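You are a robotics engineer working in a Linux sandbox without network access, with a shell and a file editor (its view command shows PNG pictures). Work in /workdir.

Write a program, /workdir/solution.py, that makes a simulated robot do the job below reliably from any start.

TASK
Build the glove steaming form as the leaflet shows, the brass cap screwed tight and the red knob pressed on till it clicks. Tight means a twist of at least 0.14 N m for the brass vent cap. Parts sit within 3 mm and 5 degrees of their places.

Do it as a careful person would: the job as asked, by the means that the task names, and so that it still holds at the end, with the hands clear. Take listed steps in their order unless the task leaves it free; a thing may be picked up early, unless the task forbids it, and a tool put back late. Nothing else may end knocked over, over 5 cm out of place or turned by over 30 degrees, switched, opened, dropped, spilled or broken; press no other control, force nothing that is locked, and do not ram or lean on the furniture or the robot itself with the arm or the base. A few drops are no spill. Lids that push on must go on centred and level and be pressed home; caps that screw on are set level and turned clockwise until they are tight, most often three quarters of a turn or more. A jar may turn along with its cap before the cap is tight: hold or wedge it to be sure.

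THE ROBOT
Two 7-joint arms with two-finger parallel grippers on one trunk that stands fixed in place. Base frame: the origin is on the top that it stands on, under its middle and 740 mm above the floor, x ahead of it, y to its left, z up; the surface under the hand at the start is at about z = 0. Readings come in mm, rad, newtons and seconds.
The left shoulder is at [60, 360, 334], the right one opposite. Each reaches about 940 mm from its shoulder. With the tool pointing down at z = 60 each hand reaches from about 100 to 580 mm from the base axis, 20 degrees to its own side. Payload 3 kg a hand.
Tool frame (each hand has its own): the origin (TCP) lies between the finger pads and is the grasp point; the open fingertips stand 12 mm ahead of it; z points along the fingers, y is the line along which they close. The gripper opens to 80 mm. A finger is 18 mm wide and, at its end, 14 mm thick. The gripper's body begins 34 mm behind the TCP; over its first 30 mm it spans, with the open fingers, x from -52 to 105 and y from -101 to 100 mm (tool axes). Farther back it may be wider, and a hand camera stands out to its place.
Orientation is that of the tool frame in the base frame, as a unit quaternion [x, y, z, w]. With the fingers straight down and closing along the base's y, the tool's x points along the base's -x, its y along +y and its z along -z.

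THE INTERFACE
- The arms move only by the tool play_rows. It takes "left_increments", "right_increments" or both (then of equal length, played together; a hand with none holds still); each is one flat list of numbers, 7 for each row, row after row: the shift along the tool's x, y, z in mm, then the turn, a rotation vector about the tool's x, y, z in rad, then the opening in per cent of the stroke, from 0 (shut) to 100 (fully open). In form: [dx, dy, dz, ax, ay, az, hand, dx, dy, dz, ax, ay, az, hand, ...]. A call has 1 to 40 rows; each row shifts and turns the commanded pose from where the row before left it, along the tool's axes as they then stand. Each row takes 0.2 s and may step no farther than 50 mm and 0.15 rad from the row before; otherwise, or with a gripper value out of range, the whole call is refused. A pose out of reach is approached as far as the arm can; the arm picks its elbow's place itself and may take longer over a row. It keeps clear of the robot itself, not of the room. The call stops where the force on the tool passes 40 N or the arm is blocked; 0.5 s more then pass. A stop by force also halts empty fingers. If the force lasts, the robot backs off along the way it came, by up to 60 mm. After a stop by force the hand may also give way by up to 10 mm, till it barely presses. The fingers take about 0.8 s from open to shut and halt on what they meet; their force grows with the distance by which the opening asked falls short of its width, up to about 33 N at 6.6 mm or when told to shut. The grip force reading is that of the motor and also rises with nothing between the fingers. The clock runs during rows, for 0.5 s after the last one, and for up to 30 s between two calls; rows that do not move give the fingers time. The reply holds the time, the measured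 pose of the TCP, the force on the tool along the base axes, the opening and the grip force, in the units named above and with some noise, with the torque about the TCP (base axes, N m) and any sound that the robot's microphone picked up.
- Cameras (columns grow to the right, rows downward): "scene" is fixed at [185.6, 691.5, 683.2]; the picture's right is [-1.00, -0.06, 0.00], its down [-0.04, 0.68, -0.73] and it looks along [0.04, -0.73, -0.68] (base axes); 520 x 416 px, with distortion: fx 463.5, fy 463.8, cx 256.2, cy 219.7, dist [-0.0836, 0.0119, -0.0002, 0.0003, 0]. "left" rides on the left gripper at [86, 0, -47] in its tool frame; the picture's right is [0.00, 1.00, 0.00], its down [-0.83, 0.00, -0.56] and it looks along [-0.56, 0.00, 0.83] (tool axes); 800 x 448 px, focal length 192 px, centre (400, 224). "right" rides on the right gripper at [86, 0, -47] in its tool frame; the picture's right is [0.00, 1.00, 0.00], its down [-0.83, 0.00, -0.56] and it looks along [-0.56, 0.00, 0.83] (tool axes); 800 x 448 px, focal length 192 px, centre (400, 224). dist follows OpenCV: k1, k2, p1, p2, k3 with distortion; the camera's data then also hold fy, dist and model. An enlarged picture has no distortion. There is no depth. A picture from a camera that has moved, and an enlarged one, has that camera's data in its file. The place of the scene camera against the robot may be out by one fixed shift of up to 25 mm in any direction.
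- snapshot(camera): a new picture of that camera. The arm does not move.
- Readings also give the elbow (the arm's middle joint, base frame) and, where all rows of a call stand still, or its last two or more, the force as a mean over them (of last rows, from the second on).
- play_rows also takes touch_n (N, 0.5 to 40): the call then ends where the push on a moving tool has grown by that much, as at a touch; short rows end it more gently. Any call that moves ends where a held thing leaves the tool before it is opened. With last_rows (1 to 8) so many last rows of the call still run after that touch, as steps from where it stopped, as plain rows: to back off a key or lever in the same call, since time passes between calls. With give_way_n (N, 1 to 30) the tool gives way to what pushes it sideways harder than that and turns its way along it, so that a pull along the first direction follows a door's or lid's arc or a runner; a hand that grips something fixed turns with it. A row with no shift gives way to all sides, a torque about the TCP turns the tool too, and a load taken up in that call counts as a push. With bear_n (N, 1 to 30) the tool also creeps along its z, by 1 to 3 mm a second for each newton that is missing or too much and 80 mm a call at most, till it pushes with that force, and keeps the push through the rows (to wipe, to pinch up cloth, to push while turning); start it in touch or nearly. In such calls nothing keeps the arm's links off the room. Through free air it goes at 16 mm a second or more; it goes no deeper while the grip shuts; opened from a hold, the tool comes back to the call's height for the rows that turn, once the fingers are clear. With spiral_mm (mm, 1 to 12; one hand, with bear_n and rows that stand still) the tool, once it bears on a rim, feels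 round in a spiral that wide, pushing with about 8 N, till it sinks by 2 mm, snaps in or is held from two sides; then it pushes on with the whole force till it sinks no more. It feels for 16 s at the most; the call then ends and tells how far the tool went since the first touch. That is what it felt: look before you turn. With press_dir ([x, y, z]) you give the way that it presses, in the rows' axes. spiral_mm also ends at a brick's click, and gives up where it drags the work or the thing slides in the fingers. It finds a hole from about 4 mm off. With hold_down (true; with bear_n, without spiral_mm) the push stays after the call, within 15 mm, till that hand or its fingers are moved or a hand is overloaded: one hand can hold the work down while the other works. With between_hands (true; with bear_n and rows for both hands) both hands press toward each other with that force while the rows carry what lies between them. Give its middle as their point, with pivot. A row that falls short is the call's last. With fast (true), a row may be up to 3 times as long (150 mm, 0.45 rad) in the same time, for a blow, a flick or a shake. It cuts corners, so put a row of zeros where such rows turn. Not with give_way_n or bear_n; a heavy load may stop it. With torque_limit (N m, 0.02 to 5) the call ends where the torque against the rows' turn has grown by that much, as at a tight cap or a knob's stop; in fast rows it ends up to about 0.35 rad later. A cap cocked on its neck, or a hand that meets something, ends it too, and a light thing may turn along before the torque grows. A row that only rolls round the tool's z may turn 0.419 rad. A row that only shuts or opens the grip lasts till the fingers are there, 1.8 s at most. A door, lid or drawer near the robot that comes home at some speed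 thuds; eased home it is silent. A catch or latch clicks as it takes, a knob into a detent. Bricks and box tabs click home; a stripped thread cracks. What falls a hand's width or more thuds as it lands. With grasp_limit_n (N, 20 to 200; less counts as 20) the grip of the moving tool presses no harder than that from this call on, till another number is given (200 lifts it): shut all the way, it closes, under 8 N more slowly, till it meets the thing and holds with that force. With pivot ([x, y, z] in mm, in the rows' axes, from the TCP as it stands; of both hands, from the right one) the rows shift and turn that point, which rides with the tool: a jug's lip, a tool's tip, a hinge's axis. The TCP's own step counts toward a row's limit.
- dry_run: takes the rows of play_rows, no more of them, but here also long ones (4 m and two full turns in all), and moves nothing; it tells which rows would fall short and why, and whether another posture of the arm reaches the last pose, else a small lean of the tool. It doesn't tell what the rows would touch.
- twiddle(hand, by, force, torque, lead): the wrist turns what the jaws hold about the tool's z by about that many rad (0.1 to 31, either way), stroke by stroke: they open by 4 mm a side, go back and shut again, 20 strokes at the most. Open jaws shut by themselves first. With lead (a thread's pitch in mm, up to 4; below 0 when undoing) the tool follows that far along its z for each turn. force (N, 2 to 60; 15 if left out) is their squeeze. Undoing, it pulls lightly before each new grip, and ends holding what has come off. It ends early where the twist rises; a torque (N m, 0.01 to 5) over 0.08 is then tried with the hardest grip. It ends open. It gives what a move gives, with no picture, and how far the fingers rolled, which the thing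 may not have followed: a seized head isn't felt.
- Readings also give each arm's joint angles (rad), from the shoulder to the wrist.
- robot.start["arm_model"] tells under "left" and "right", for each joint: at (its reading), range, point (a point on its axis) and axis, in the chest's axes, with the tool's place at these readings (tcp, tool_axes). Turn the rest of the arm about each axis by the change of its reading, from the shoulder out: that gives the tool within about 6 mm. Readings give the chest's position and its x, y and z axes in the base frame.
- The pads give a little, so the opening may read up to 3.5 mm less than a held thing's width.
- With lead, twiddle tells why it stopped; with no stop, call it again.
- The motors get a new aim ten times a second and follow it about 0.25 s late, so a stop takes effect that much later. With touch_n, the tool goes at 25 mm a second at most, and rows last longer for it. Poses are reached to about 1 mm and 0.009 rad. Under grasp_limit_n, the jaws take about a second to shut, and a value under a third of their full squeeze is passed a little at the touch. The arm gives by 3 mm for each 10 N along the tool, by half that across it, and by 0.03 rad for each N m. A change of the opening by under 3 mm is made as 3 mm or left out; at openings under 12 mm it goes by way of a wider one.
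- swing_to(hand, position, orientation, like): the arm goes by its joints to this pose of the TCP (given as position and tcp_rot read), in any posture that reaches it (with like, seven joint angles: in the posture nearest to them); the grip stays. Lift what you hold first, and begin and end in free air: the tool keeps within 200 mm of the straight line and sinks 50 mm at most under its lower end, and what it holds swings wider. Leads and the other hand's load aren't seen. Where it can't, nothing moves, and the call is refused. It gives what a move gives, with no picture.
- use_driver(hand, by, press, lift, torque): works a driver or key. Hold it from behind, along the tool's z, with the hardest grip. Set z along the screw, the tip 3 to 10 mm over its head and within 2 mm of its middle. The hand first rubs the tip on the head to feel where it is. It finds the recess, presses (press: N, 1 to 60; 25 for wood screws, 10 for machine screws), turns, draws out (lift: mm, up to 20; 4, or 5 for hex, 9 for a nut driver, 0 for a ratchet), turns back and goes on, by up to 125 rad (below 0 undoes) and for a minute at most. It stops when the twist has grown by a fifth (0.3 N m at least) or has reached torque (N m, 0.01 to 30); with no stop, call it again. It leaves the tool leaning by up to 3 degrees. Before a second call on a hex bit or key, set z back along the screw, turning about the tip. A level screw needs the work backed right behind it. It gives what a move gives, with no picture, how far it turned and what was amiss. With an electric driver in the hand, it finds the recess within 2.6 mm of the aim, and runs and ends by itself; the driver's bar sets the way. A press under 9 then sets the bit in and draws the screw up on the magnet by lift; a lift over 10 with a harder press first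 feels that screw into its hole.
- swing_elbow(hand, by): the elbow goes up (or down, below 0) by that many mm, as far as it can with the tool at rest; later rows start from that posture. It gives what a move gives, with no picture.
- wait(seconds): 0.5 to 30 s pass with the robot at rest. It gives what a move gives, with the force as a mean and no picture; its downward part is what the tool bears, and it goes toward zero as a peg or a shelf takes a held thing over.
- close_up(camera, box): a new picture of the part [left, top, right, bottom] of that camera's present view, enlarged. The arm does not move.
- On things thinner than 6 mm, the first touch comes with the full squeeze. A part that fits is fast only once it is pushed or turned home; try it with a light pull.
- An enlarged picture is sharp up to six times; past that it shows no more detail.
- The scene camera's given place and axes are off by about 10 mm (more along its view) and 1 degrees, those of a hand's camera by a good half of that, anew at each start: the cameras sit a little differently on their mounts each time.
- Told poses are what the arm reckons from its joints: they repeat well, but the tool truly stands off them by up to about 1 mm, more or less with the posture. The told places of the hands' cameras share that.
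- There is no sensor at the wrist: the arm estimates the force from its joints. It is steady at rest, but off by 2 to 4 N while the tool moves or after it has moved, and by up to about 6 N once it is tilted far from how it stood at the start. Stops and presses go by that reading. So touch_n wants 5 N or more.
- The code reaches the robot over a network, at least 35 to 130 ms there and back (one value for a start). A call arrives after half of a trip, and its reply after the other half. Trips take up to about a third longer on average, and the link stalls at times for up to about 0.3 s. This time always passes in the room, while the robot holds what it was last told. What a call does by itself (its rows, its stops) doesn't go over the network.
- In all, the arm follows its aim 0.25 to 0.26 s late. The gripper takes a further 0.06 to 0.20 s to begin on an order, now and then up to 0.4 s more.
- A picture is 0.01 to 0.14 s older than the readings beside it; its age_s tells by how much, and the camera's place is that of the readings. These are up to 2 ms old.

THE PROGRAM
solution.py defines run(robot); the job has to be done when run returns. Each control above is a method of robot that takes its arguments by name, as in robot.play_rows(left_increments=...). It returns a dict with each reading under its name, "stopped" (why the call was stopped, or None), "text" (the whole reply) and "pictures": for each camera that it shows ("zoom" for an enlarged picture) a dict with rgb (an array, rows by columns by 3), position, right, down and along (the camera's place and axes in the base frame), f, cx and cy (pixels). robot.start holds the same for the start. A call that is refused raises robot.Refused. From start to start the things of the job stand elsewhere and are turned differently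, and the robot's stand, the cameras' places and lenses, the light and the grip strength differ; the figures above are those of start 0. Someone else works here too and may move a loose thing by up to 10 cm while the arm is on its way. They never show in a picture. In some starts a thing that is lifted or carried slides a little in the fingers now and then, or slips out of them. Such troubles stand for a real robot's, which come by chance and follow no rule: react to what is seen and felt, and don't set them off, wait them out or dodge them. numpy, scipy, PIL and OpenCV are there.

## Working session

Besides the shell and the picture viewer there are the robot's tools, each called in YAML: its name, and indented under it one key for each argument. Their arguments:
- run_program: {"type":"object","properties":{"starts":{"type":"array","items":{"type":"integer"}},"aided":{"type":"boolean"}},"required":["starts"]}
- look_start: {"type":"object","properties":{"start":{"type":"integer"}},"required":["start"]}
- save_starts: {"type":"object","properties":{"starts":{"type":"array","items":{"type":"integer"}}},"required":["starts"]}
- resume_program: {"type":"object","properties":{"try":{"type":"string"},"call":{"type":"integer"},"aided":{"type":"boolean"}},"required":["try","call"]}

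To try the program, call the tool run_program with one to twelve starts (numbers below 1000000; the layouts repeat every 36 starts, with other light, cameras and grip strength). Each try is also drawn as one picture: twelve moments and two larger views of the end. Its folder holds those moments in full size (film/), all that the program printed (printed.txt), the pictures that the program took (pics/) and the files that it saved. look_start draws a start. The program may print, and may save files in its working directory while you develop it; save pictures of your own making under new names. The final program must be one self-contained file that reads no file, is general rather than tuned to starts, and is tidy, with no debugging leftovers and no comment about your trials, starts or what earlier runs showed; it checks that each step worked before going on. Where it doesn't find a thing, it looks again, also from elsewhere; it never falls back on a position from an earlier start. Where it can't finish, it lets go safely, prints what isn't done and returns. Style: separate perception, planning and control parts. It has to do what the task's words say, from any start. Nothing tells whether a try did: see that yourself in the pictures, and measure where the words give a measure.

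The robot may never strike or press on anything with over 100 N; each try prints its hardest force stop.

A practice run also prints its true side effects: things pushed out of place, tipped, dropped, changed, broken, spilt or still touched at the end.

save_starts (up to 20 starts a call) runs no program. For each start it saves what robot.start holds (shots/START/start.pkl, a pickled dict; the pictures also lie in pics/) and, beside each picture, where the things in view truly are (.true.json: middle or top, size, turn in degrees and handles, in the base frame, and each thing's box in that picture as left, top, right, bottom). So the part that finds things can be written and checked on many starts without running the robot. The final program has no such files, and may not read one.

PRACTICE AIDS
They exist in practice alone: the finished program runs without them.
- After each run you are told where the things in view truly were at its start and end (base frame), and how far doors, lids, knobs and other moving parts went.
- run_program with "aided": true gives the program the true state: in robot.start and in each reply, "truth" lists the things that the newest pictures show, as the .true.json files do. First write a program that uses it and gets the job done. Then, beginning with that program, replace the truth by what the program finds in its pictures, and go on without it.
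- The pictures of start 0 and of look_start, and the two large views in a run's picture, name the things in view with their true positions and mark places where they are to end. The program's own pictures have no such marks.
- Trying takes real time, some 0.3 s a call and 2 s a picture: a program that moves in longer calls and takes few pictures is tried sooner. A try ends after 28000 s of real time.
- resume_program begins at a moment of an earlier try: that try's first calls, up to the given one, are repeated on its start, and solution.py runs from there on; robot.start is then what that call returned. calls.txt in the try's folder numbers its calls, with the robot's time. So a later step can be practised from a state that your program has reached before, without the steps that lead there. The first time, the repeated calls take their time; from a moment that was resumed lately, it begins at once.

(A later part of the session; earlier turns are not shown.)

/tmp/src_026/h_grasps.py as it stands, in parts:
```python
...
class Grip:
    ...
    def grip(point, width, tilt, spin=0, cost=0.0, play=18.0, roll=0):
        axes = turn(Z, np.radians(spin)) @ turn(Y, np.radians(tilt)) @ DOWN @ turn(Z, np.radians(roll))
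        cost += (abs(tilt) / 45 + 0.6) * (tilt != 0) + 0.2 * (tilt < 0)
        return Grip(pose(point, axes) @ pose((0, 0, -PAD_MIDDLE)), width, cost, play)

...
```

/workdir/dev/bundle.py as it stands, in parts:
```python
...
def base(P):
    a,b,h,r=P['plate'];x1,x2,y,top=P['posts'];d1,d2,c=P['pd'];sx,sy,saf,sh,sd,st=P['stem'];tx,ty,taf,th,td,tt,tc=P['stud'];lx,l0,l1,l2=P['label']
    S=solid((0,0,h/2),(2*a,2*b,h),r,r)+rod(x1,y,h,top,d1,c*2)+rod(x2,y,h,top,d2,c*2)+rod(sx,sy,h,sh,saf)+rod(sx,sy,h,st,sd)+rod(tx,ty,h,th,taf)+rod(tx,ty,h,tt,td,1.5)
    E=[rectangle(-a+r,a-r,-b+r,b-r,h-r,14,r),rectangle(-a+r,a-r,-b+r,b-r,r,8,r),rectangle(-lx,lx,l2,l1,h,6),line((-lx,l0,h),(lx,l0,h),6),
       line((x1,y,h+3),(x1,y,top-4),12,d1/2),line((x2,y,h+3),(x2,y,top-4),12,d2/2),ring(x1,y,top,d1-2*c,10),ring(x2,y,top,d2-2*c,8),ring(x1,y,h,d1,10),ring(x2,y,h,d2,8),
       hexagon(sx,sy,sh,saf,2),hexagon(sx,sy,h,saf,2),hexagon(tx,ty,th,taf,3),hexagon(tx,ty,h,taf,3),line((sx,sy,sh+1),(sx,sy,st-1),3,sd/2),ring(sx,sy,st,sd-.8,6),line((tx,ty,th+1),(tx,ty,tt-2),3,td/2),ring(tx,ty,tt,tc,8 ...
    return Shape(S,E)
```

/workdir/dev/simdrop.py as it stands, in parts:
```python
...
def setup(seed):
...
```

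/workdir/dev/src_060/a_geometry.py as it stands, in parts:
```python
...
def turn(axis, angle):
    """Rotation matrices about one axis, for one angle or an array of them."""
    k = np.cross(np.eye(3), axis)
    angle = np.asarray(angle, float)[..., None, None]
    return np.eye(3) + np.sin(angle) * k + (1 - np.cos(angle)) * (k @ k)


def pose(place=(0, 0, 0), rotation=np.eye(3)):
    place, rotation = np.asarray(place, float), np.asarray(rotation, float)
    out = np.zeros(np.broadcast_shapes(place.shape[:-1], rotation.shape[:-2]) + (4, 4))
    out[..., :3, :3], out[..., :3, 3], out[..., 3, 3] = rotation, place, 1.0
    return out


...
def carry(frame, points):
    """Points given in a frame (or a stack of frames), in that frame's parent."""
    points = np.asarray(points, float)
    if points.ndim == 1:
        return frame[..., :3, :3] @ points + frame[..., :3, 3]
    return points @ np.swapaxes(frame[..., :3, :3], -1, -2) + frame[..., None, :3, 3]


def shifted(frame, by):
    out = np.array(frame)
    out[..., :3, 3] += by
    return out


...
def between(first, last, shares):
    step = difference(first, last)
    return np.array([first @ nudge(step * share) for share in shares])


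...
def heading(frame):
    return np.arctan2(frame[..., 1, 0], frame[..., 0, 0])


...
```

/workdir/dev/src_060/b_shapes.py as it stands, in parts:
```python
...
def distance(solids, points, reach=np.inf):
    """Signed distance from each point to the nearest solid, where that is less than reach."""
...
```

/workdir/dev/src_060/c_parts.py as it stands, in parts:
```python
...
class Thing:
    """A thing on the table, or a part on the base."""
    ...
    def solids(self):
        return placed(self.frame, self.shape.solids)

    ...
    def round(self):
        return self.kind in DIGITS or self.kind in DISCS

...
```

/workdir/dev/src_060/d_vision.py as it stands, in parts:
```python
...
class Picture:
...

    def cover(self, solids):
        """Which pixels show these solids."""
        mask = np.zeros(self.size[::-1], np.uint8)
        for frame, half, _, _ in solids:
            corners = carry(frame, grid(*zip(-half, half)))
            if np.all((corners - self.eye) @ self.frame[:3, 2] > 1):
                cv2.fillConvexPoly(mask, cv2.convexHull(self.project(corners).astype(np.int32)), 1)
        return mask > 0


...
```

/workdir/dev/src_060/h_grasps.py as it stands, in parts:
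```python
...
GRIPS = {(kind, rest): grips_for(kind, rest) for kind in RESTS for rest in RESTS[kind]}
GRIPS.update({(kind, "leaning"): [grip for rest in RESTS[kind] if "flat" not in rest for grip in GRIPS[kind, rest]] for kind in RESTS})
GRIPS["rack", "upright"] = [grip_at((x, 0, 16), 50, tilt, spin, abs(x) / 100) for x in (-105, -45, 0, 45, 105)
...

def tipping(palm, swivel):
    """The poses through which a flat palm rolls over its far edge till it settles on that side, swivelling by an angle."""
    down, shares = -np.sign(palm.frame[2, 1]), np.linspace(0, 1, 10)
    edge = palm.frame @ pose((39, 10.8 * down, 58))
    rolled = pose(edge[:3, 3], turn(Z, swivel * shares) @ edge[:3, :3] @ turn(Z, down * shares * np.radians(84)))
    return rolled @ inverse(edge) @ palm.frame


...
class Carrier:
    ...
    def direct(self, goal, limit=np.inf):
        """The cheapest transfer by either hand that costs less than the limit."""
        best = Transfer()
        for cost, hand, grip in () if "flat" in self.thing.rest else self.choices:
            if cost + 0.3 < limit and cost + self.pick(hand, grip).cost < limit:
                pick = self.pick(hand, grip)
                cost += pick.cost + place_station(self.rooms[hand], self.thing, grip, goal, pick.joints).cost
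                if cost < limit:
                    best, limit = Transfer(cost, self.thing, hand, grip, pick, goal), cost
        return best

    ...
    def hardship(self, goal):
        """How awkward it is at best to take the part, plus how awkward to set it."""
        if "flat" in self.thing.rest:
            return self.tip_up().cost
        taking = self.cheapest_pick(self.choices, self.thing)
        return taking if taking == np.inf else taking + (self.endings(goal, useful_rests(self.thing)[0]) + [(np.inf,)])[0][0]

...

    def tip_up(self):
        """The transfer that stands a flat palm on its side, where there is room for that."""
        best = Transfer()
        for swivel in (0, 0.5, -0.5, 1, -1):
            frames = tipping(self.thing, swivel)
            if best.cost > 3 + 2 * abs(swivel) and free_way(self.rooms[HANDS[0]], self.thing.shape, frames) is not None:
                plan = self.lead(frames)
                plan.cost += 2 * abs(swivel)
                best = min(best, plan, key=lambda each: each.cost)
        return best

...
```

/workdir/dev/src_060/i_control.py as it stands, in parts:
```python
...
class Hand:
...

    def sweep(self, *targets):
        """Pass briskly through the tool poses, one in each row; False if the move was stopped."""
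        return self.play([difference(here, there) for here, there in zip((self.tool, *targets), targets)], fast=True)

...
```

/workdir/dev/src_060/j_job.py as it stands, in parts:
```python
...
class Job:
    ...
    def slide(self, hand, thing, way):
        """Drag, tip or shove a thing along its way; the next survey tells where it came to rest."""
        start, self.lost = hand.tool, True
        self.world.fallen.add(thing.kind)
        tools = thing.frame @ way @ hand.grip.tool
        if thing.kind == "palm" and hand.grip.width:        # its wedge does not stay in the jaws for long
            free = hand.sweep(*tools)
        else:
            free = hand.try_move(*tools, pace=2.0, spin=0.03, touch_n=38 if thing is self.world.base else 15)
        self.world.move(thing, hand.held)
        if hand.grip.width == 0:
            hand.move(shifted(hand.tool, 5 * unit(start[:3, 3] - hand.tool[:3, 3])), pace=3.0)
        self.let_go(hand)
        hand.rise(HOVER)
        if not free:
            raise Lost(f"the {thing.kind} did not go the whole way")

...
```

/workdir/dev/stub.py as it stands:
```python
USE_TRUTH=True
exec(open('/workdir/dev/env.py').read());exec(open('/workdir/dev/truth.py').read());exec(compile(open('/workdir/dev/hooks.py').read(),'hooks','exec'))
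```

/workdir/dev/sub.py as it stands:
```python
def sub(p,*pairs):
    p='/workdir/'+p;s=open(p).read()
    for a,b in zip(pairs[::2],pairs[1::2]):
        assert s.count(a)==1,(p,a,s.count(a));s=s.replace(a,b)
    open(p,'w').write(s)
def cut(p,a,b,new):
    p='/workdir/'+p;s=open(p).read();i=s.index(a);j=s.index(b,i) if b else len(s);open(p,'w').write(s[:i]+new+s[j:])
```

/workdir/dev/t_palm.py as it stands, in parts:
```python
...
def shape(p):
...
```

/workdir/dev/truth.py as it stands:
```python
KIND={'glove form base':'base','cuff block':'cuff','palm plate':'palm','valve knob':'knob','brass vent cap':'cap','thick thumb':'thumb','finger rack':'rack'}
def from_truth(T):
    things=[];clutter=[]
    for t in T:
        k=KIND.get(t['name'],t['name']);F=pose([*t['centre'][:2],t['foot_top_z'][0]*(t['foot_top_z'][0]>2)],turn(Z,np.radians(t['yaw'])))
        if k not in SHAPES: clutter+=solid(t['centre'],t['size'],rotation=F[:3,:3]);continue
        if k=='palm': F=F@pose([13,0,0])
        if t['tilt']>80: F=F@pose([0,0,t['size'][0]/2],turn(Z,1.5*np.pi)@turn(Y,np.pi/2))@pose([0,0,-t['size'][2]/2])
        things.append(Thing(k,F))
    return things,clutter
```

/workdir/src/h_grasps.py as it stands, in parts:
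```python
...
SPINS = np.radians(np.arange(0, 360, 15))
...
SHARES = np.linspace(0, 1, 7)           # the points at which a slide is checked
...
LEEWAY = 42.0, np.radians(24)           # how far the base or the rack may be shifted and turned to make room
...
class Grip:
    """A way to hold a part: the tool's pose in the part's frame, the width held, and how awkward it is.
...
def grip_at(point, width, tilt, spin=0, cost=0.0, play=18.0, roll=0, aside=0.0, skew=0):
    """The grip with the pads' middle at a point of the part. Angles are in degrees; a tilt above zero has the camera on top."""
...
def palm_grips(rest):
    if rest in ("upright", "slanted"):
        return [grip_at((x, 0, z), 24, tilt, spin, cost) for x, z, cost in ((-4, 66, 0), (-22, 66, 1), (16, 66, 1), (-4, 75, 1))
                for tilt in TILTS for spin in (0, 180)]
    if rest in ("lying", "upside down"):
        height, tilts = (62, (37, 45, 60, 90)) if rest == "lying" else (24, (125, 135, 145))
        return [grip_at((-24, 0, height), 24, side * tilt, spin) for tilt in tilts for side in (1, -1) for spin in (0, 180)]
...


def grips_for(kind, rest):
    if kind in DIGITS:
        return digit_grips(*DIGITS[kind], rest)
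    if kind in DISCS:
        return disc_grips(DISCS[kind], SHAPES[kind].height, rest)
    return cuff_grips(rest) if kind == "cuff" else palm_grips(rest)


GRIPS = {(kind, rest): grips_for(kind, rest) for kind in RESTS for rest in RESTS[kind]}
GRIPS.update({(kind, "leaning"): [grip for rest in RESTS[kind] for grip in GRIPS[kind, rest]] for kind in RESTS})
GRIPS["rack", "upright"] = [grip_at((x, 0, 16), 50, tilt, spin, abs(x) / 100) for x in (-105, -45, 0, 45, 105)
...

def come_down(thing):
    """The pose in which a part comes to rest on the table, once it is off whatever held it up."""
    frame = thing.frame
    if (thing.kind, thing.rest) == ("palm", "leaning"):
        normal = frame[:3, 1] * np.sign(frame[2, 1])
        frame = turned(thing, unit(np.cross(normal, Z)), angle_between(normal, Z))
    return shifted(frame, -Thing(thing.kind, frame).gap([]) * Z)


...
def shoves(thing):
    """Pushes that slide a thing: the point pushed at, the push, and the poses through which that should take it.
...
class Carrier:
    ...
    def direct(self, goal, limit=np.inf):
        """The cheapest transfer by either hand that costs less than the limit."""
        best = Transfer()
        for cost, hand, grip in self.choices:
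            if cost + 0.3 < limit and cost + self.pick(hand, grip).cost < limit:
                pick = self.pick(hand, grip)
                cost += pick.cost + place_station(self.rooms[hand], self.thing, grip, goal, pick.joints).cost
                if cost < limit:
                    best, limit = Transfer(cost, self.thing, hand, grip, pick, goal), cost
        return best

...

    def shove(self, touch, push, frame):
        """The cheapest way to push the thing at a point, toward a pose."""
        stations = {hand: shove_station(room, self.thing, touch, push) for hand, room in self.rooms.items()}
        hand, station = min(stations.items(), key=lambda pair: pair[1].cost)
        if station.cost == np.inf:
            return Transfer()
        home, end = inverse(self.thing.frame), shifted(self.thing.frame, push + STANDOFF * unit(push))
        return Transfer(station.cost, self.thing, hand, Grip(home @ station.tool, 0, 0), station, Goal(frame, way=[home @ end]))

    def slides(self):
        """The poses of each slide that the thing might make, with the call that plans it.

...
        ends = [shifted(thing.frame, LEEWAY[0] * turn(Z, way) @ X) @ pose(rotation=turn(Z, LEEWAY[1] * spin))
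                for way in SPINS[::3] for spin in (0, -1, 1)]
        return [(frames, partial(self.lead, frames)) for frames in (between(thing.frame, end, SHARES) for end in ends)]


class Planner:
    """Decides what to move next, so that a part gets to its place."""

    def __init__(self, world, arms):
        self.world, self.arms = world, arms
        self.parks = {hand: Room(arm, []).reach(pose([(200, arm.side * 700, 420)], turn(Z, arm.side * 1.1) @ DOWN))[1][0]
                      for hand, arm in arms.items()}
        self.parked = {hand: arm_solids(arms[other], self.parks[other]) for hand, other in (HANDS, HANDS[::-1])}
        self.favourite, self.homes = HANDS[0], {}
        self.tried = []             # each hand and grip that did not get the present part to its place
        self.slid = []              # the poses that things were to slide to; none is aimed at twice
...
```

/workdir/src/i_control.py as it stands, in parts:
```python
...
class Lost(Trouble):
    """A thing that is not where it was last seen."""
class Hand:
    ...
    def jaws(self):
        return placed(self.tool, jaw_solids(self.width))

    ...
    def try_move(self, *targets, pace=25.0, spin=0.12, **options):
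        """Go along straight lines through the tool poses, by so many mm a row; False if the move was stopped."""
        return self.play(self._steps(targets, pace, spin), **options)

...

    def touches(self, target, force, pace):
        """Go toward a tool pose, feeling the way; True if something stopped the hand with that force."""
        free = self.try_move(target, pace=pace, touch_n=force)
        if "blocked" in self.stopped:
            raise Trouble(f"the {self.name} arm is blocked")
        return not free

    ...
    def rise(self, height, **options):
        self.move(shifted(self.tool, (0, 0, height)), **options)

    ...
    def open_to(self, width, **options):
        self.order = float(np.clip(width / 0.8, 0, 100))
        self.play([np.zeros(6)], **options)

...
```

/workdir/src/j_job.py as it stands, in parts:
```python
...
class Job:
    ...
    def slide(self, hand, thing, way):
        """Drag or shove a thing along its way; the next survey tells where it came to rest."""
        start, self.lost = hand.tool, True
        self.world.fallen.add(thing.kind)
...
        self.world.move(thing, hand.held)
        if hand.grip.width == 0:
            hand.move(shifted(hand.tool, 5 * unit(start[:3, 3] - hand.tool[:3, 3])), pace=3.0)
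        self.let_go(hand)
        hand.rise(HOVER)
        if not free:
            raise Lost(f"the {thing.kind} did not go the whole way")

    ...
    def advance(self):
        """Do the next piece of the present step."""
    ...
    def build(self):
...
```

```bash
cd /workdir; export OMP_NUM_THREADS=1 OPENBLAS_NUM_THREADS=1; cat dev/sub.py; python - <<'EOF'
import sys;sys.path.insert(0,'dev')
from sub import sub,cut
import re
p='src/h_grasps.py';s=open(p).read()
def drop(s,a,b):
    i=s.index(a);j=s.index(b,i);return s[:i]+s[j:]
i=s.index("    # Lying flat it is too wide");j=s.index("\n\ndef grips_for")
s=s[:i]+'''    # Lying flat it is too wide for the jaws. Leaning out over the thumb's step, one finger goes into the notch
    # above that step and the other on the corner below it.
    face = pose((-41.3, 0, 20.7), turn(Y, np.radians(-27)) @ turn(X, -np.pi / 2 if rest == "flat" else np.pi / 2))
    grips = [grip_at((0, 0, 3), 54, side * tilt, spin, 1) for tilt in (30, 37, 45) for side, spin in ((-1, 0), (1, 180))]
    return [Grip(face @ grip.tool, grip.width, grip.opening, grip.cost) for grip in grips]
'''+s[j:]
s=s.replace('''[grip for rest in RESTS[kind] if "flat" not in rest for grip in GRIPS[kind, rest]]''','''[grip for rest in RESTS[kind] for grip in GRIPS[kind, rest]]''')
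s=drop(s,"def tipping(palm","def come_down")
s=s.replace('''in () if "flat" in self.thing.rest else self.choices:''','in self.choices:')
s=s.replace('''        if "flat" in self.thing.rest:
            return self.tip_up().cost
''','').replace('''        if "flat" in self.thing.rest:
            return self.tip_up()
''','')
s=drop(s,"    def tip_up(self)","    def shove(self")
i=s.index("        The rack is dragged and all else");j=s.index("\n\nclass Planner")
s=s[:i]+'''        The rack is dragged and all else is shoved."""
        thing = self.thing
        if thing.kind != "rack":
            return [(frames, partial(self.shove, touch, push, frames[-1])) for touch, push, frames in shoves(thing)]
        ends = [shifted(thing.frame, LEEWAY[0] * turn(Z, way) @ X) @ pose(rotation=turn(Z, LEEWAY[1] * spin))
                for way in SPINS[::3] for spin in (0, -1, 1)]
        return [(frames, partial(self.lead, frames)) for frames in (between(thing.frame, end, SHARES) for end in ends)]
'''+s[j:]
open(p,'w').write(s)
p='src/i_control.py';s=open(p).read();s=drop(s,"    def sweep(self","    def touches(self");open(p,'w').write(s)
sub('src/j_job.py','''        tools = thing.frame @ way @ hand.grip.tool
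        if thing.kind == "palm" and hand.grip.width:        # its wedge does not stay in the jaws for long
            free = hand.sweep(*tools)
        else:
            free = hand.try_move(*tools, pace=2.0, spin=0.03, touch_n=38 if thing is self.world.base else 15)
''','''        free = hand.try_move(*thing.frame @ way @ hand.grip.tool, pace=2.0, spin=0.03, touch_n=38 if thing is self.world.base else 15)
''',"Drag, tip or shove","Drag or shove")
EOF
python - <<'EOF'
exec(open('/workdir/dev/env.py').read())
for r in('flat','flat back'):
    for g in GRIPS['palm',r]: T=RESTS['palm'][r]@g.tool;print(r,g.tool[:3,3],g.tool[:3,1],g.tool[:3,2],T[2,3].round(1),T[2,0].round(2),g.opening,round(g.cost,1))
EOF
cat dev/simdrop.py; cat dev/sim.py; grep -n "wrap\|on_level" src/*.py dev/sim*.py dev/hooks.py dev/truth.py
```

```text
def sub(p,*pairs):
    p='/workdir/'+p;s=open(p).read()
    for a,b in zip(pairs[::2],pairs[1::2]):
        assert s.count(a)==1,(p,a,s.count(a));s=s.replace(a,b)
    open(p,'w').write(s)
def cut(p,a,b,new):
    p='/workdir/'+p;s=open(p).read();i=s.index(a);j=s.index(b,i) if b else len(s);open(p,'w').write(s[:i]+new+s[j:])
flat [-42.64   5.6   20.02] [ 0.45  0.   -0.89] [ 0.45 -0.87  0.23] 17.6 -0.5 72.0 2.5
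flat [-42.64   5.6   20.02] [-0.45 -0.    0.89] [ 0.45 -0.87  0.23] 17.6 0.5 72.0 2.3
flat [-42.91   5.4   19.88] [ 0.45  0.   -0.89] [ 0.54 -0.8   0.27] 17.4 -0.6 72.0 2.6
flat [-42.91   5.4   19.88] [-0.45 -0.    0.89] [ 0.54 -0.8   0.27] 17.4 0.6 72.0 2.4
flat [-43.19   5.12  19.74] [ 0.45  0.   -0.89] [ 0.63 -0.71  0.32] 17.1 -0.71 72.0 2.8
flat [-43.19   5.12  19.74] [-0.45 -0.    0.89] [ 0.63 -0.71  0.32] 17.1 0.71 72.0 2.6
flat back [-42.64  -5.6   20.02] [-0.45  0.    0.89] [0.45 0.87 0.23] 17.6 -0.5 72.0 2.5
flat back [-42.64  -5.6   20.02] [ 0.45 -0.   -0.89] [0.45 0.87 0.23] 17.6 0.5 72.0 2.3
flat back [-42.91  -5.4   19.88] [-0.45  0.    0.89] [0.54 0.8  0.27] 17.4 -0.6 72.0 2.6
flat back [-42.91  -5.4   19.88] [ 0.45 -0.   -0.89] [0.54 0.8  0.27] 17.4 0.6 72.0 2.4
flat back [-43.19  -5.12  19.74] [-0.45  0.    0.89] [0.63 0.71 0.32] 17.1 -0.71 72.0 2.8
flat back [-43.19  -5.12  19.74] [ 0.45 -0.   -0.89] [0.63 0.71 0.32] 17.1 0.71 72.0 2.6
# offline: one part lies fallen in a random way; can the planner mount it?  python dev/simdrop.py SEED...
import sys;ARGS=sys.argv[1:];__name__='x'
exec(open('/workdir/dev/sim.py').read())
WT={'cap':{'upright':1,'upside down':2,'lying':1},'knob':{'upright':1,'upside down':2,'lying':.5},'cuff':{'upright':.5,'lying':2,'lying back':2,'upside down':.5,'on end':.3,'on end back':.3},
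    'palm':{'flat':2,'flat back':2,'slanted':1.5,'lying':.5,'upright':.5}}
def setup(seed):
    R=np.random.default_rng(seed);n=int(R.integers(36));k=int(R.choice([0,1,2,2,3,3,4,5,6,8]));kind=STEPS[k][0]
    job=Sim(Fake(n));job.truth=layout(n);job.prepare();job.survey(False);w=job.world
    for kk,seat,_ in STEPS[:k]:
        t=[t for t in w.loose if t.kind==kk][0];w.loose.remove(t);t.frame=w.base.frame@pose(seat);w.mounted.append(t)
    job.done=k;part=[t for t in w.loose if t.kind==kind][0];W=WT.get(kind,{'lying':1});rest=str(R.choice(list(W),p=np.array(list(W.values()))/sum(W.values())))
    S=w.solids(part)+POLE+ARM_FEET;home=part.middle*(1,1,0);mode=R.choice(3,p=(.55,.3,.15))
    for tr in range(3000):
        if tr==1500: mode=1
        c=[home+np.r_[R.normal(0,35,2),0],home+R.uniform(0,1)*(w.base.frame[:3,3]-home)+np.r_[R.normal(0,50,2),0],carry(w.base.frame,(R.uniform(-85,85),R.uniform(-65,65),24))][mode]
        part.frame=pose(c,turn(Z,R.uniform(0,7)))@RESTS[kind][rest]
        pts=np.vstack([part.shape.at(part.frame).rims(1e4*a)[0] for a in(X,Y)]);pts=np.vstack([pts,(pts+part.middle)/2,part.middle[None]]);pts=pts[pts[:,2]>c[2]+1.5]
        if distance(S,pts,20).min()>.5 and -20<c[0]<600 and min(distance(part.solids,carry(w.base.frame,[(*STEM,36),(*STUD,36),(-14,50,36),(15,50,36)])))>5: break
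    w.fallen.add(kind);return job,n,k,part,f"{kind[:6]} {rest} {'plate' if mode==2 else ''} {part.middle[:2].round()}"
def trial(seed):
    job,n,k,part,tag=setup(seed);out=io.StringIO();t=time.time();res='LOOP'
    with contextlib.redirect_stdout(out):
        for _ in range(24):
            try: job.advance()
            except Stuck as e: res='STUCK';break
            except Trouble as e: print('!'+str(e)[:40]);job.back_off()
            if len(job.world.mounted)>k: res='ok';break
    L=out.getvalue().split('\n')
    if res!='ok' or VERB or len(L)>6: print(seed,f'L{n}',tag,res,f'{time.time()-t:.0f}s',' '.join(L)[:150],flush=True)
    else: print(seed,'ok',flush=True)
    return job
if ARGS and ARGS[0]!='lib':
    for a in ARGS:
        if a!='-v': trial(int(a))
# offline kinematic run of Job: python dev/sim.py [-m SEED] [-v] layouts...
exec(open('/workdir/dev/env.py').read());exec(open('/workdir/dev/truth.py').read())
from lay import things
from collections import Counter
import io,contextlib,traceback
def layout(s):
    for f in sorted(glob.glob(f'/workdir/runs/*/survey1.pkl'))[::-1]:
        if int(f.split('/')[-2].split('start')[1])%36==s:
            T=pickle.load(open(f,'rb'))['truth']
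            if T and len(from_truth(T)[0])==12: return from_truth(T)
    T,C=from_truth(things(s));have=Counter(t.kind for t in T)
    if not have['rack']:
        F=[t.frame for t in T if t.kind in('medium finger','long finger')];T.append(Thing('rack',pose(np.mean([f[:3,3] for f in F],0)*(1,1,0),F[0][:3,:3])))
    for k in('cap','knob','short finger'):
        if not have[k]: T.append(Thing(k,pose((500,-60,0))))
    return T,C
class Stuck(Exception): pass
class Refused(Exception): pass
class Fake:
    Refused=Refused
    def __init__(s,n):
        s.start=pickle.load(open(f'/workdir/shots/{n}/start.pkl','rb'));s.r={k:v for k,v in s.start.items() if k!='pictures'};s.arm={h:Kinematics(s.start,h) for h in HANDS};s.short=[]
        for h in HANDS: s.set(h,np.array(s.r[h+'_joint angles']))
    def set(s,h,q):
        T=s.arm[h].forward(q);s.r.update({h+'_position':T[:3,3],h+'_tcp_rot':Rotation.from_matrix(T[:3,:3]).as_quat(),h+'_joint angles':q});return dict(s.r)
    def go(s,k):
        h=[h for h in HANDS if h+'_increments' in k][0];rows=np.reshape(k[h+'_increments'],(-1,7));a=s.arm[h];q=np.array(s.r[h+'_joint angles']);T=a.forward(q);ok=True
        for r in rows:
            if np.any(r[:6]):
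                T=T@nudge(r[:6]);p=a.follow(q[None],T[None],3)[0]
                if np.isnan(p).any(): p=a.follow(q[None],T[None],14)[0]
                if np.isnan(p).any() or a.slack(p)<0: ok=False
                if not np.isnan(p).any(): q=p
        return h,q,ok,rows[-1,6]
    def play_rows(s,**k):
        h,q,ok,w=s.go(k);s.r[h+'_grip_width']=w*.8 if w else s.r[h+'_grip_width']
        if not ok: s.short.append(sys._getframe(5).f_code.co_name)
        return s.set(h,q)
    def dry_run(s,**k): return dict(text='every row is in reach' if s.go(k)[2] else 'no')
    def swing_to(s,hand,like,**k): return s.set(hand,np.array(like))
    def wait(s,**k): return dict(s.r)
Hand.calibrate=lambda s:True;Hand.overview=lambda s:None;Hand.twiddle=lambda s,a:False
tl=lambda g:f'{np.degrees(np.arctan2(np.hypot(*g.tool[2,:2])*np.sign(g.tool[2,0]),-g.tool[2,2])):.0f}'+'*'*(g.start is not g.tool)
_plan=Planner.plan
def plan(s,part,*a):
    r=_plan(s,part,*a)
    if not r.hand: raise Stuck(f'no plan for {part.kind} {part.rest} {part.middle.round()}')
    if r.cost>6 or not r.goal.final or VERB: print(f"{r.thing.kind[:3]}{'' if r.goal.final else '>'}{r.hand[0]}{tl(r.grip)}:{r.cost:.0f}")
    ST['w']=r.grip.width;return r
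Planner.plan=plan;ST={}
_shut=Hand.shut
def shut(s,*a): _shut(s);s.width=s.robot.r[s.name+'_grip_width']=ST['w']
Hand.shut=shut;Hand.has_part=True
class Sim(Job):
    move=None
    def survey(s,look=True):
        for hand in (s.active,s.other(s.active))*look:
            for x,y in VIEWS[s.surveys%2][hand.name]: s.travel(hand,s.planner.viewpoint(hand.name,x,y))
        if not s.surveys:
            T,C=s.truth;w=s.world;w.base=[t for t in T if t.kind=='base'][0];w.loose=[t for t in T if t is not w.base]
            w.clutter=FAR_SIDE+[b for f,h,_,_ in C for b in solid((f[0,3]+20,f[1,3],22.5),(2*(np.abs(f[:3,:3])@h)[0]+50,2*(np.abs(f[:3,:3])@h)[1]+8,45),15)]
            w.spots=grid(np.arange(200,480,20),np.arange(-440,341,20),[15])
        s.surveys+=1;s.lost=False
    def see(s,hand,thing):
        if s.move and s.move(s,thing): raise Lost('moved')
    def see_form(s,*a): pass
    def see_held(s,*a): pass
    def see_seated(s,*a): return np.inf if FEEL else 0
    def lower(s,hand,frame,travel):
        hand.settle(shifted(frame@hand.grip.tool,(0,0,travel+4)));hand.move(frame@hand.grip.tool);return 0
    def slide(s,h,t,way):
        a=t.middle;super().slide(h,t,way);B=s.world.base
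        if t.kind in RESTS and t.gap([])>3 and distance(B.solids[:1],t.middle[None]*(1,1,0)+12*Z)[0]>0:
            t.frame=come_down(t);d=unit(t.middle*(1,1,0)-a*(1,1,0))
            while distance(B.solids[:1],carry(t.frame,t.shape.edges[:,:3])).min()<1.5: t.frame=shifted(t.frame,2*d)
    def borne_twist(s,h,st): return 1
    def press(s,part,seat,f=()):
        hand,st=s.hover(part,seat,press_station);hand.move(st.tool);hand.rise(55);return 0
FEEL='FEEL' in os.environ
def mover(seed):
    R=np.random.default_rng(seed);kind=STEPS[R.integers(9)][0];st={}
    def f(job,thing):
        if st or thing.kind!=kind or thing.frame[2,3]>1 and thing.upright or thing.kind not in RESTS: return
        st[0]=1;S=job.world.solids(thing)+POLE+ARM_FEET;old=thing.frame
        for _ in range(200):
            d=R.uniform(40,100)*turn(Z,R.uniform(0,7))@X;m=thing.middle*(1,1,0);F=pose(m+d,turn(Z,R.uniform(-.5,.5)))@pose(-m)@old
            if distance(S,carry(F,thing.shape.edges[:,:3]),50).min()>22 and 60<F[0,3]<560: thing.frame=F;print(f'moved {kind} to {F[:2,3].round()}');return True
    return f
def simulate(n,seed=None,prep=None):
    rob=Fake(n);job=Sim(rob);job.truth=layout(n);job.move=seed is not None and mover(seed*100+n);out=io.StringIO();t=time.time()
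    if prep: prep(job)
    with contextlib.redirect_stdout(out):
        try: job.build();res='ok'
        except (Trouble,Stuck) as e: res=f'FAIL {STEPS[job.done][0]}: {e}'
        job.finish()
    L=[l.replace('Trying again: ','!')[:44] for l in out.getvalue().split('\n') if l];L=[l for k,l in enumerate(L) if not k or l!=L[k-1]]
    print(n,res,f'{time.time()-t:.0f}s',' '.join(L)[:260],set(rob.short) or '',flush=True);return job
VERB='-v' in sys.argv
if __name__=='__main__':
    A=[a for a in sys.argv[1:] if a!='-v'];seed=None
    if A[0]=='-m': seed=int(A[1]);A=A[2:]
    for n in map(int,A): simulate(n,seed)
src/a_geometry.py:82:def wrap(angle):
src/d_vision.py:64:    def on_level(self, pixels, height):
dev/hooks.py:27:    @functools.wraps(f)
```

```bash
cd /workdir; export OMP_NUM_THREADS=1 OPENBLAS_NUM_THREADS=1; sed -n 78,93p src/a_geometry.py; python - <<'EOF'
import sys,re;sys.path.insert(0,'dev')
from sub import sub,cut
s=open('src/a_geometry.py').read();s=re.sub(r'def wrap\(angle\):\n(    .*\n)+\n\n','',s);assert 'def wrap' not in s;open('src/a_geometry.py','w').write(s)
cut('src/d_vision.py','    def on_level','    def cover','')
s=open('dev/simdrop.py').read()
s=s.replace("k=int(R.choice([0,1,2,2,3,3,4,5,6,8]));","k=3;").replace("'palm':{'flat':2,'flat back':2,'slanted':1.5,'lying':.5,'upright':.5}","'palm':{'flat':2,'flat back':2}").replace("or len(L)>6","or len(L)>0")
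open('dev/simflat.py','w').write(s)
EOF
(timeout 200 python dev/simflat.py $(seq 1 24) > /tmp/f1.txt 2>&1 &) ; timeout 200 python dev/simflat.py $(seq 31 54) > /tmp/f2.txt 2>&1; sleep 2; cat /tmp/f1.txt /tmp/f2.txt | cut -c1-170
```

```text
def angle_between(a, b):
    return np.arccos(np.clip(np.sum(unit(a) * unit(b), -1), -1, 1))


def wrap(angle):
    return (angle + np.pi) % (2 * np.pi) - np.pi


def heading(frame):
    return np.arctan2(frame[..., 1, 0], frame[..., 0, 0])


def grid(*axes):
    """Every combination of the values, one row for each."""
    return np.stack(np.meshgrid(*axes, indexing="ij"), -1).reshape(-1, len(axes)).astype(float)

31 L19 palm flat  [358. 233.] ok 9s pal>l103:4 
32 L31 palm flat back  [253. 144.] ok 7s pal>l103:3 
33 L31 palm flat back plate [423.  32.] ok 7s pal>l103:3 
34 L2 palm flat back  [140.  87.] ok 29s pal>r90:8 pal>l-103:6 
35 L3 palm flat plate [309.  82.] ok 24s bas>r15:8 pal>l-103:4 
36 L13 palm flat plate [393.  -0.] ok 13s bas>r15:6 pal>l-103:3 
37 L5 palm flat back  [174. 143.] ok 11s pal>r103:5 pall37:7 
38 L8 palm flat  [392. 136.] ok 13s pal>r103:4 
39 L35 palm flat back  [365. 197.] ok 12s pal>l103:9 
40 L20 palm flat back plate [175.  86.] ok 42s pal>r-87:9 pal>r-90:10 pal>r-97:8 pal>r103:4 
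41 L23 palm flat back  [391. 137.] ok 8s pal>r103:4 
42 L3 palm flat plate [202.  29.] ok 16s pal>r103:4 
```

```bash
cd /workdir; export OMP_NUM_THREADS=1 OPENBLAS_NUM_THREADS=1; cat /tmp/f1.txt | head; cat > /tmp/one.py <<'EOF'
import sys;sys.argv=['x','lib']
exec(open('/workdir/dev/simflat.py').read())
job,n,k,part,tag=setup(1);print(n,tag,heading(part.frame),job.world.base.frame[:3,3],flush=True)
for _ in range(3):
    t=time.time()
    try: job.advance()
    except Exception as e: print(repr(e))
    print(round(time.time()-t),part.middle,flush=True)
EOF
(timeout 150 python /tmp/one.py > /tmp/f3.txt 2>&1; timeout 100 python dev/simflat.py $(seq 2 12) > /tmp/f1.txt 2>&1) & timeout 240 python dev/simflat.py $(seq 43 64) > /tmp/f2.txt 2>&1; wait; cat /tmp/f3.txt /tmp/f1.txt /tmp/f2.txt | cut -c1-170
```

```text
17 palm flat back  [265.  74.] -1.0085935464559406 [ 127. -181.    0.]
bas>l0:10
52 [264.8   73.72  12.  ]
0 [264.8   73.72  12.  ]
bas>l15:11
49 [264.8   73.72  12.  ]
2 L30 palm flat  [257. 214.] ok 12s pal>r103:4 pal>r60:3 
3 L29 palm flat  [332.  33.] ok 18s pal>l-103:5 
43 L18 palm flat  [257. 117.] ok 11s pal>r109:5 
44 L24 palm flat  [403. 278.] ok 12s pal>l103:7 
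45 L33 palm flat back  [289. 288.] ok 17s pal>r-103:4 
46 L18 palm flat  [313. 152.] ok 25s pal>r-90:8 pal>r103:4 
47 L3 palm flat back  [268. 273.] ok 98s pal>r83:12 pal>l103:11 
48 L4 palm flat back  [156. 117.] ok 13s pal>r-103:7 
```

```bash
cd /workdir; export OMP_NUM_THREADS=1 OPENBLAS_NUM_THREADS=1; cat > dev/p_flat.py <<'EOF'
exec(open('/workdir/dev/stub.py').read())
STEPS[:]=STEPS[2:4]+STEPS[:2]+STEPS[4:]
class Done(Exception): pass
_lift=Job.lift
def lift(job,h,part):
    _lift(job,h,part)
    if part.kind=='palm' and not ST.get('dropped'):
        ST['dropped']=1;s=1-2*(int(os.getcwd().split('start')[-1])%2)
        S=job.world.solids()+ARM_FEET+POLE
        s=max((s,-s),key=lambda s:min(8,Thing('palm',part.frame@pose(-s*53*Y)@RESTS['palm']['flat' if s>0 else 'flat back']).gap([])*0+distance(S,carry(part.frame@pose(-s*53*Y)@RESTS['palm']['flat' if s>0 else 'flat back'],part.shape.edges[:,:3]),50).min()))
        F=part.frame@pose(16*Z,turn(X,.5*s));h.try_move(shifted(F@h.grip.tool,25*Z),F@h.grip.tool,pace=6.)
        h.part=h.grip=None;h.open_to(80);h.rise(100,pace=8.);job.world.fallen.add('palm');raise Lost('probe dropped the palm')
Job.lift=lift
_adv=Job.advance
def adv(job):
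    if job.done==2: raise Done
    _adv(job)
Job.advance=adv
def _run(robot):
    job=Job(robot)
    try: job.build()
    except Done: print('The palm is on')
    except Trouble as e: print('Stopped',e)
EOF
cp dev/p_flat.py solution.py; cat > /tmp/one.py <<'EOF'
import sys;S=list(map(int,sys.argv[1:]));sys.argv=['x','lib']
exec(open('/workdir/dev/simflat.py').read())
for s in S:
  job,n,k,part,tag=setup(s);print(s,n,tag,heading(part.frame),job.world.base.frame[:3,3],flush=True)
  for _ in range(6):
    t=time.time()
    try: job.advance()
    except Exception as e: print(repr(e));break
    print(round(time.time()-t),part.middle,flush=True)
    if len(job.world.mounted)>k: break
EOF
(nice timeout 600 python /tmp/one.py 4 49 > /tmp/f3.txt 2>&1 &)
```

```text
(no output)
```

run_program:
  starts: [198,180,185,187,202,183]
  aided: true

```text
start 198: the program ran to its end; ended at 231 s after 165 calls; force stops 0; side effects: none; picture: runs/063_start198/film.png
truly, at the start (base frame, mm): glove form base middle [231.0, -55.0, 49.0], turned -52.0 degrees; cuff block middle [391.0, 128.0, 23.0], turned -136.0 degrees; palm plate middle [300.0, 192.0, 41.0], turned 117.0 degrees; medium finger middle [350.0, -410.0, 46.0], turned -90.0 degrees; long finger middle [350.0, -230.0, 53.0], turned -90.0 degrees; medium finger middle [350.0, -320.0, 46.0], turned -90.0 degrees; short finger middle [470.0, -176.0, 31.0], turned 170.0 degrees; thick thumb middle [274.0, -225.0, 11.0], turned -176.0 degrees; valve knob middle [398.0, -132.0, 9.0], turned -108.0 degrees; brass vent cap middle [420.0, -424.0, 8.0], turned 98.0 degrees; leaflet middle [580.0, 252.0, 133.0], turned -92.0 degrees; banded glove pair middle [590.0, -379.0, 30.0], turned -86.0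 degrees; finger rack middle [350.0, -320.0, 11.0], turned -90.0 degrees; banded glove pair middle [591.0, -380.0, 10.0], turned -84.0 degrees; banded glove pair middle [582.0, -535.0, 30.0], turned -91.0 degrees; banded glove pair middle [577.0, -528.0, 10.0], turned -97.0 degrees
truly, at the end (base frame, mm): glove form base middle [231.0, -55.0, 49.0], turned -52.0 degrees; cuff block middle [271.0, -24.0, 47.0], turned -52.0 degrees; palm plate middle [263.0, -15.0, 110.0], turned -52.0 degrees; medium finger middle [350.0, -410.0, 46.0], turned -90.0 degrees; long finger middle [350.0, -230.0, 53.0], turned -90.0 degrees; medium finger middle [350.0, -320.0, 46.0], turned -90.0 degrees; short finger middle [470.0, -176.0, 31.0], turned 170.0 degrees; thick thumb middle [274.0, -225.0, 11.0], turned -176.0 degrees; valve knob middle [398.0, -132.0, 9.0], turned -108.0 degrees; brass vent cap middle [420.0, -424.0, 8.0], turned 98.0 degrees; finger rack middle [350.0, -320.0, 11.0], turned -90.0 degrees; leaflet middle [580.0, 252.0, 133.0], turned -92.0 degrees
probe dropped the palm. / The palm is on

start 180: the program ran to its end; ended at 556 s after 342 calls; force stops 0; side effects: none; picture: runs/063_start180/film.png
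truly, at the start (base frame, mm): glove form base middle [295.0, -100.0, 49.0], turned -90.0 degrees; cuff block middle [191.0, 151.0, 23.0], turned -142.0 degrees; palm plate middle [140.0, -7.0, 41.0], turned -130.0 degrees; medium finger middle [347.0, -454.0, 46.0], turned -94.0 degrees; long finger middle [361.0, -274.0, 53.0], turned -94.0 degrees; medium finger middle [354.0, -364.0, 46.0], turned -94.0 degrees; short finger middle [443.0, -549.0, 31.0], turned -54.0 degrees; thick thumb middle [444.0, -173.0, 11.0], turned 97.0 degrees; valve knob middle [229.0, -409.0, 9.0], turned 34.0 degrees; brass vent cap middle [150.0, -432.0, 8.0], turned -171.0 degrees; banded glove pair middle [582.0, -585.0, 30.0], turned -91.0 degrees; banded glove pair middle [590.0, -429.0, 30.0], turned -86.0 degrees; leaflet middle [529.0, 196.0, 133.0], turned -102.0 degrees; banded glove pair middle [577.0, -578.0, 10.0], turned -97.0 degrees; finger rack middle [354.0, -364.0, 11.0], turned -94.0 degrees; banded glove pair middle [591.0, -430.0, 10.0], turned -84.0 degrees
truly, at the end (base frame, mm): glove form base middle [295.0, -100.0, 49.0], turned -90.0 degrees; cuff block middle [345.0, -99.0, 47.0], turned -90.0 degrees; palm plate middle [345.0, -88.0, 110.0], turned -90.0 degrees; medium finger middle [347.0, -454.0, 46.0], turned -94.0 degrees; long finger middle [361.0, -274.0, 53.0], turned -94.0 degrees; medium finger middle [354.0, -364.0, 46.0], turned -94.0 degrees; short finger middle [443.0, -549.0, 31.0], turned -54.0 degrees; thick thumb middle [444.0, -173.0, 11.0], turned 97.0 degrees; valve knob middle [229.0, -409.0, 9.0], turned 34.0 degrees; brass vent cap middle [150.0, -432.0, 8.0], turned -171.0 degrees; finger rack middle [354.0, -364.0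, 11.0], turned -94.0 degrees; leaflet middle [529.0, 196.0, 133.0], turned -102.0 degrees; banded glove pair middle [590.0, -429.0, 30.0], turned -86.0 degrees
probe dropped the palm. / the palm is not where it was. / no palm was found. / something is in the way to the palm. / the right hand was stopped: stopped in row 4 (right hand): t / the palm is not in the fingers. / The palm is on

start 185: the program ran to its end; ended at 476 s after 281 calls; force stops 0; side effects: none; picture: runs/063_start185/film.png
truly, at the start (base frame, mm): glove form base middle [331.0, 200.0, 49.0], turned -46.0 degrees; cuff block middle [269.0, 369.0, 23.0], turned -29.0 degrees; palm plate middle [163.0, 105.0, 41.0], turned -81.0 degrees; medium finger middle [342.0, -201.0, 46.0], turned -87.0 degrees; long finger middle [333.0, -21.0, 53.0], turned -87.0 degrees; medium finger middle [337.0, -111.0, 46.0], turned -87.0 degrees; short finger middle [415.0, -250.0, 31.0], turned 79.0 degrees; thick thumb middle [405.0, -156.0, 11.0], turned 169.0 degrees; valve knob middle [181.0, -271.0, 9.0], turned -81.0 degrees; brass vent cap middle [232.0, 16.0, 8.0], turned -101.0 degrees; leaflet middle [572.0, 293.0, 133.0], turned -92.0 degrees; banded glove pair middle [590.0, -229.0, 30.0], turned -86.0 degrees; banded glove pair middle [591.0, -231.0, 10.0], turned -84.0 degrees; banded glove pair middle [582.0, -386.0, 30.0], turned -91.0 degrees; banded glove pair middle [577.0, -379.0, 10.0], turned -97.0 degrees; finger rack middle [337.0, -111.0, 11.0], turned -87.0 degrees
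truly, at the end (base frame, mm): glove form base middle [331.0, 200.0, 49.0], turned -46.0 degrees; cuff block middle [367.0, 235.0, 47.0], turned -46.0 degrees; palm plate middle [358.0, 244.0, 110.0], turned -46.0 degrees; medium finger middle [342.0, -201.0, 46.0], turned -87.0 degrees; long finger middle [333.0, -21.0, 53.0], turned -87.0 degrees; medium finger middle [337.0, -111.0, 46.0], turned -87.0 degrees; short finger middle [415.0, -250.0, 31.0], turned 79.0 degrees; thick thumb middle [405.0, -156.0, 11.0], turned 169.0 degrees; valve knob middle [181.0, -271.0, 9.0], turned -81.0 degrees; brass vent cap middle [232.0, 16.0, 8.0], turned -101.0 degrees; leaflet middle [572.0, 293.0, 133.0], turned -92.0 degrees; finger rack middle [337.0, -111.0, 11.0], turned -87.0 degrees
probe dropped the palm. / the palm is not where it was. / The palm is on

start 187: the program ran to its end; ended at 609 s after 364 calls; force stops 0; side effects: none; picture: runs/063_start187/film.png
truly, at the start (base frame, mm): glove form base middle [233.0, 78.0, 49.0], turned -92.0 degrees; cuff block middle [59.0, 197.0, 23.0], turned 149.0 degrees; palm plate middle [256.0, 276.0, 41.0], turned 69.0 degrees; medium finger middle [439.0, -177.0, 46.0], turned -78.0 degrees; long finger middle [401.0, -1.0, 53.0], turned -78.0 degrees; medium finger middle [420.0, -89.0, 46.0], turned -78.0 degrees; short finger middle [388.0, 162.0, 31.0], turned 40.0 degrees; thick thumb middle [217.0, -326.0, 11.0], turned -42.0 degrees; valve knob middle [347.0, -318.0, 9.0], turned -127.0 degrees; leaflet middle [520.0, 410.0, 133.0], turned -86.0 degrees; banded glove pair middle [590.0, -229.0, 30.0], turned -86.0 degrees; banded glove pair middle [591.0, -231.0, 10.0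], turned -84.0 degrees; banded glove pair middle [582.0, -386.0, 30.0], turned -91.0 degrees; finger rack middle [420.0, -89.0, 11.0], turned -78.0 degrees; banded glove pair middle [577.0, -379.0, 10.0], turned -97.0 degrees
truly, at the end (base frame, mm): glove form base middle [233.0, 78.0, 49.0], turned -92.0 degrees; cuff block middle [283.0, 77.0, 47.0], turned -91.0 degrees; palm plate middle [283.0, 90.0, 110.0], turned -92.0 degrees; medium finger middle [439.0, -177.0, 46.0], turned -78.0 degrees; long finger middle [401.0, -1.0, 53.0], turned -78.0 degrees; medium finger middle [420.0, -89.0, 46.0], turned -78.0 degrees; short finger middle [388.0, 162.0, 31.0], turned 40.0 degrees; thick thumb middle [217.0, -326.0, 11.0], turned -42.0 degrees; valve knob middle [347.0, -318.0, 9.0], turned -127.0 degrees; brass vent cap middle [259.0, -111.0, 8.0], turned 156.0 degrees; finger rack middle [420.0, -89.0, 11.0], turned -78.0 degrees; leaflet middle [524.0, 411.0, 133.0], turned -86.0 degrees
probe dropped the palm. / something is in the way to the palm. / the palm is not where it was. / the palm did not go the whole way. / the palm is not where it was. / The palm is on

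start 202: the program ran to its end; ended at 347 s after 222 calls; force stops 0; side effects: none; picture: runs/063_start202/film.png
truly, at the start (base frame, mm): glove form base middle [351.0, 302.0, 49.0], turned 103.0 degrees; cuff block middle [53.0, 212.0, 23.0], turned -49.0 degrees; palm plate middle [153.0, 195.0, 41.0], turned 78.0 degrees; medium finger middle [211.0, -335.0, 46.0], turned -101.0 degrees; long finger middle [247.0, -158.0, 53.0], turned -101.0 degrees; medium finger middle [229.0, -246.0, 46.0], turned -101.0 degrees; short finger middle [438.0, -266.0, 31.0], turned -58.0 degrees; thick thumb middle [469.0, -57.0, 11.0], turned 121.0 degrees; valve knob middle [314.0, -57.0, 9.0], turned -110.0 degrees; brass vent cap middle [163.0, 18.0, 8.0], turned -172.0 degrees; leaflet middle [577.0, 356.0, 133.0], turned -85.0 degrees; banded glove pair middle [590.0, -279.0, 30.0], turned -86.0 degrees; banded glove pair middle [591.0, -281.0, 10.0], turned -84.0 degrees; banded glove pair middle [582.0, -436.0, 30.0], turned -91.0 degrees; banded glove pair middle [577.0, -429.0, 10.0], turned -97.0 degrees
truly, at the end (base frame, mm): glove form base middle [351.0, 302.0, 49.0], turned 103.0 degrees; cuff block middle [302.0, 292.0, 47.0], turned 103.0 degrees; palm plate middle [305.0, 280.0, 110.0], turned 103.0 degrees; medium finger middle [211.0, -335.0, 46.0], turned -101.0 degrees; long finger middle [247.0, -158.0, 53.0], turned -101.0 degrees; medium finger middle [229.0, -246.0, 46.0], turned -101.0 degrees; thick thumb middle [469.0, -57.0, 11.0], turned 121.0 degrees; brass vent cap middle [163.0, 18.0, 8.0], turned -172.0 degrees; leaflet middle [577.0, 356.0, 133.0], turned -85.0 degrees
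the left arm does not get to where it is wanted. / probe dropped the palm. / The palm is on

start 183: the program ran to its end; ended at 228 s after 179 calls; force stops 0; side effects: none; picture: runs/063_start183/film.png
truly, at the start (base frame, mm): glove form base middle [300.0, 57.0, 49.0], turned 172.0 degrees; cuff block middle [77.0, 102.0, 23.0], turned -179.0 degrees; palm plate middle [341.0, 312.0, 41.0], turned 100.0 degrees; medium finger middle [364.0, -322.0, 46.0], turned -83.0 degrees; long finger middle [341.0, -144.0, 53.0], turned -83.0 degrees; medium finger middle [352.0, -233.0, 46.0], turned -83.0 degrees; short finger middle [275.0, -74.0, 31.0], turned -93.0 degrees; thick thumb middle [139.0, 6.0, 11.0], turned -61.0 degrees; valve knob middle [103.0, -159.0, 9.0], turned 145.0 degrees; brass vent cap middle [155.0, -91.0, 8.0], turned 137.0 degrees; leaflet middle [542.0, 246.0, 133.0], turned -83.0 degrees; banded glove pair middle [540.0, -279.0, 30.0], turned -86.0 degrees; banded glove pair middle [541.0, -281.0, 10.0], turned -84.0 degrees; banded glove pair middle [532.0, -436.0, 30.0], turned -91.0 degrees; finger rack middle [352.0, -233.0, 11.0], turned -83.0 degrees; banded glove pair middle [527.0, -428.0, 10.0], turned -97.0 degrees
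truly, at the end (base frame, mm): glove form base middle [300.0, 57.0, 49.0], turned 172.0 degrees; cuff block middle [292.0, 7.0, 47.0], turned 171.0 degrees; palm plate middle [305.0, 5.0, 110.0], turned 171.0 degrees; medium finger middle [364.0, -322.0, 46.0], turned -83.0 degrees; long finger middle [341.0, -144.0, 53.0], turned -83.0 degrees; medium finger middle [352.0, -233.0, 46.0], turned -83.0 degrees; short finger middle [275.0, -74.0, 31.0], turned -93.0 degrees; thick thumb middle [139.0, 6.0, 11.0], turned -61.0 degrees; valve knob middle [103.0, -159.0, 9.0], turned 145.0 degrees; brass vent cap middle [155.0, -91.0, 8.0], turned 137.0 degrees; finger rack middle [352.0, -233.0, 11.0], turned -83.0 degrees; leaflet middle [550.0, 245.0, 133.0], turned -85.0 degrees; banded glove pair middle [540.0, -279.0, 30.0], turned -86.0 degrees; banded glove pair middle [541.0, -281.0, 10.0], turned -84.0 degrees
probe dropped the palm. / The palm is on
```

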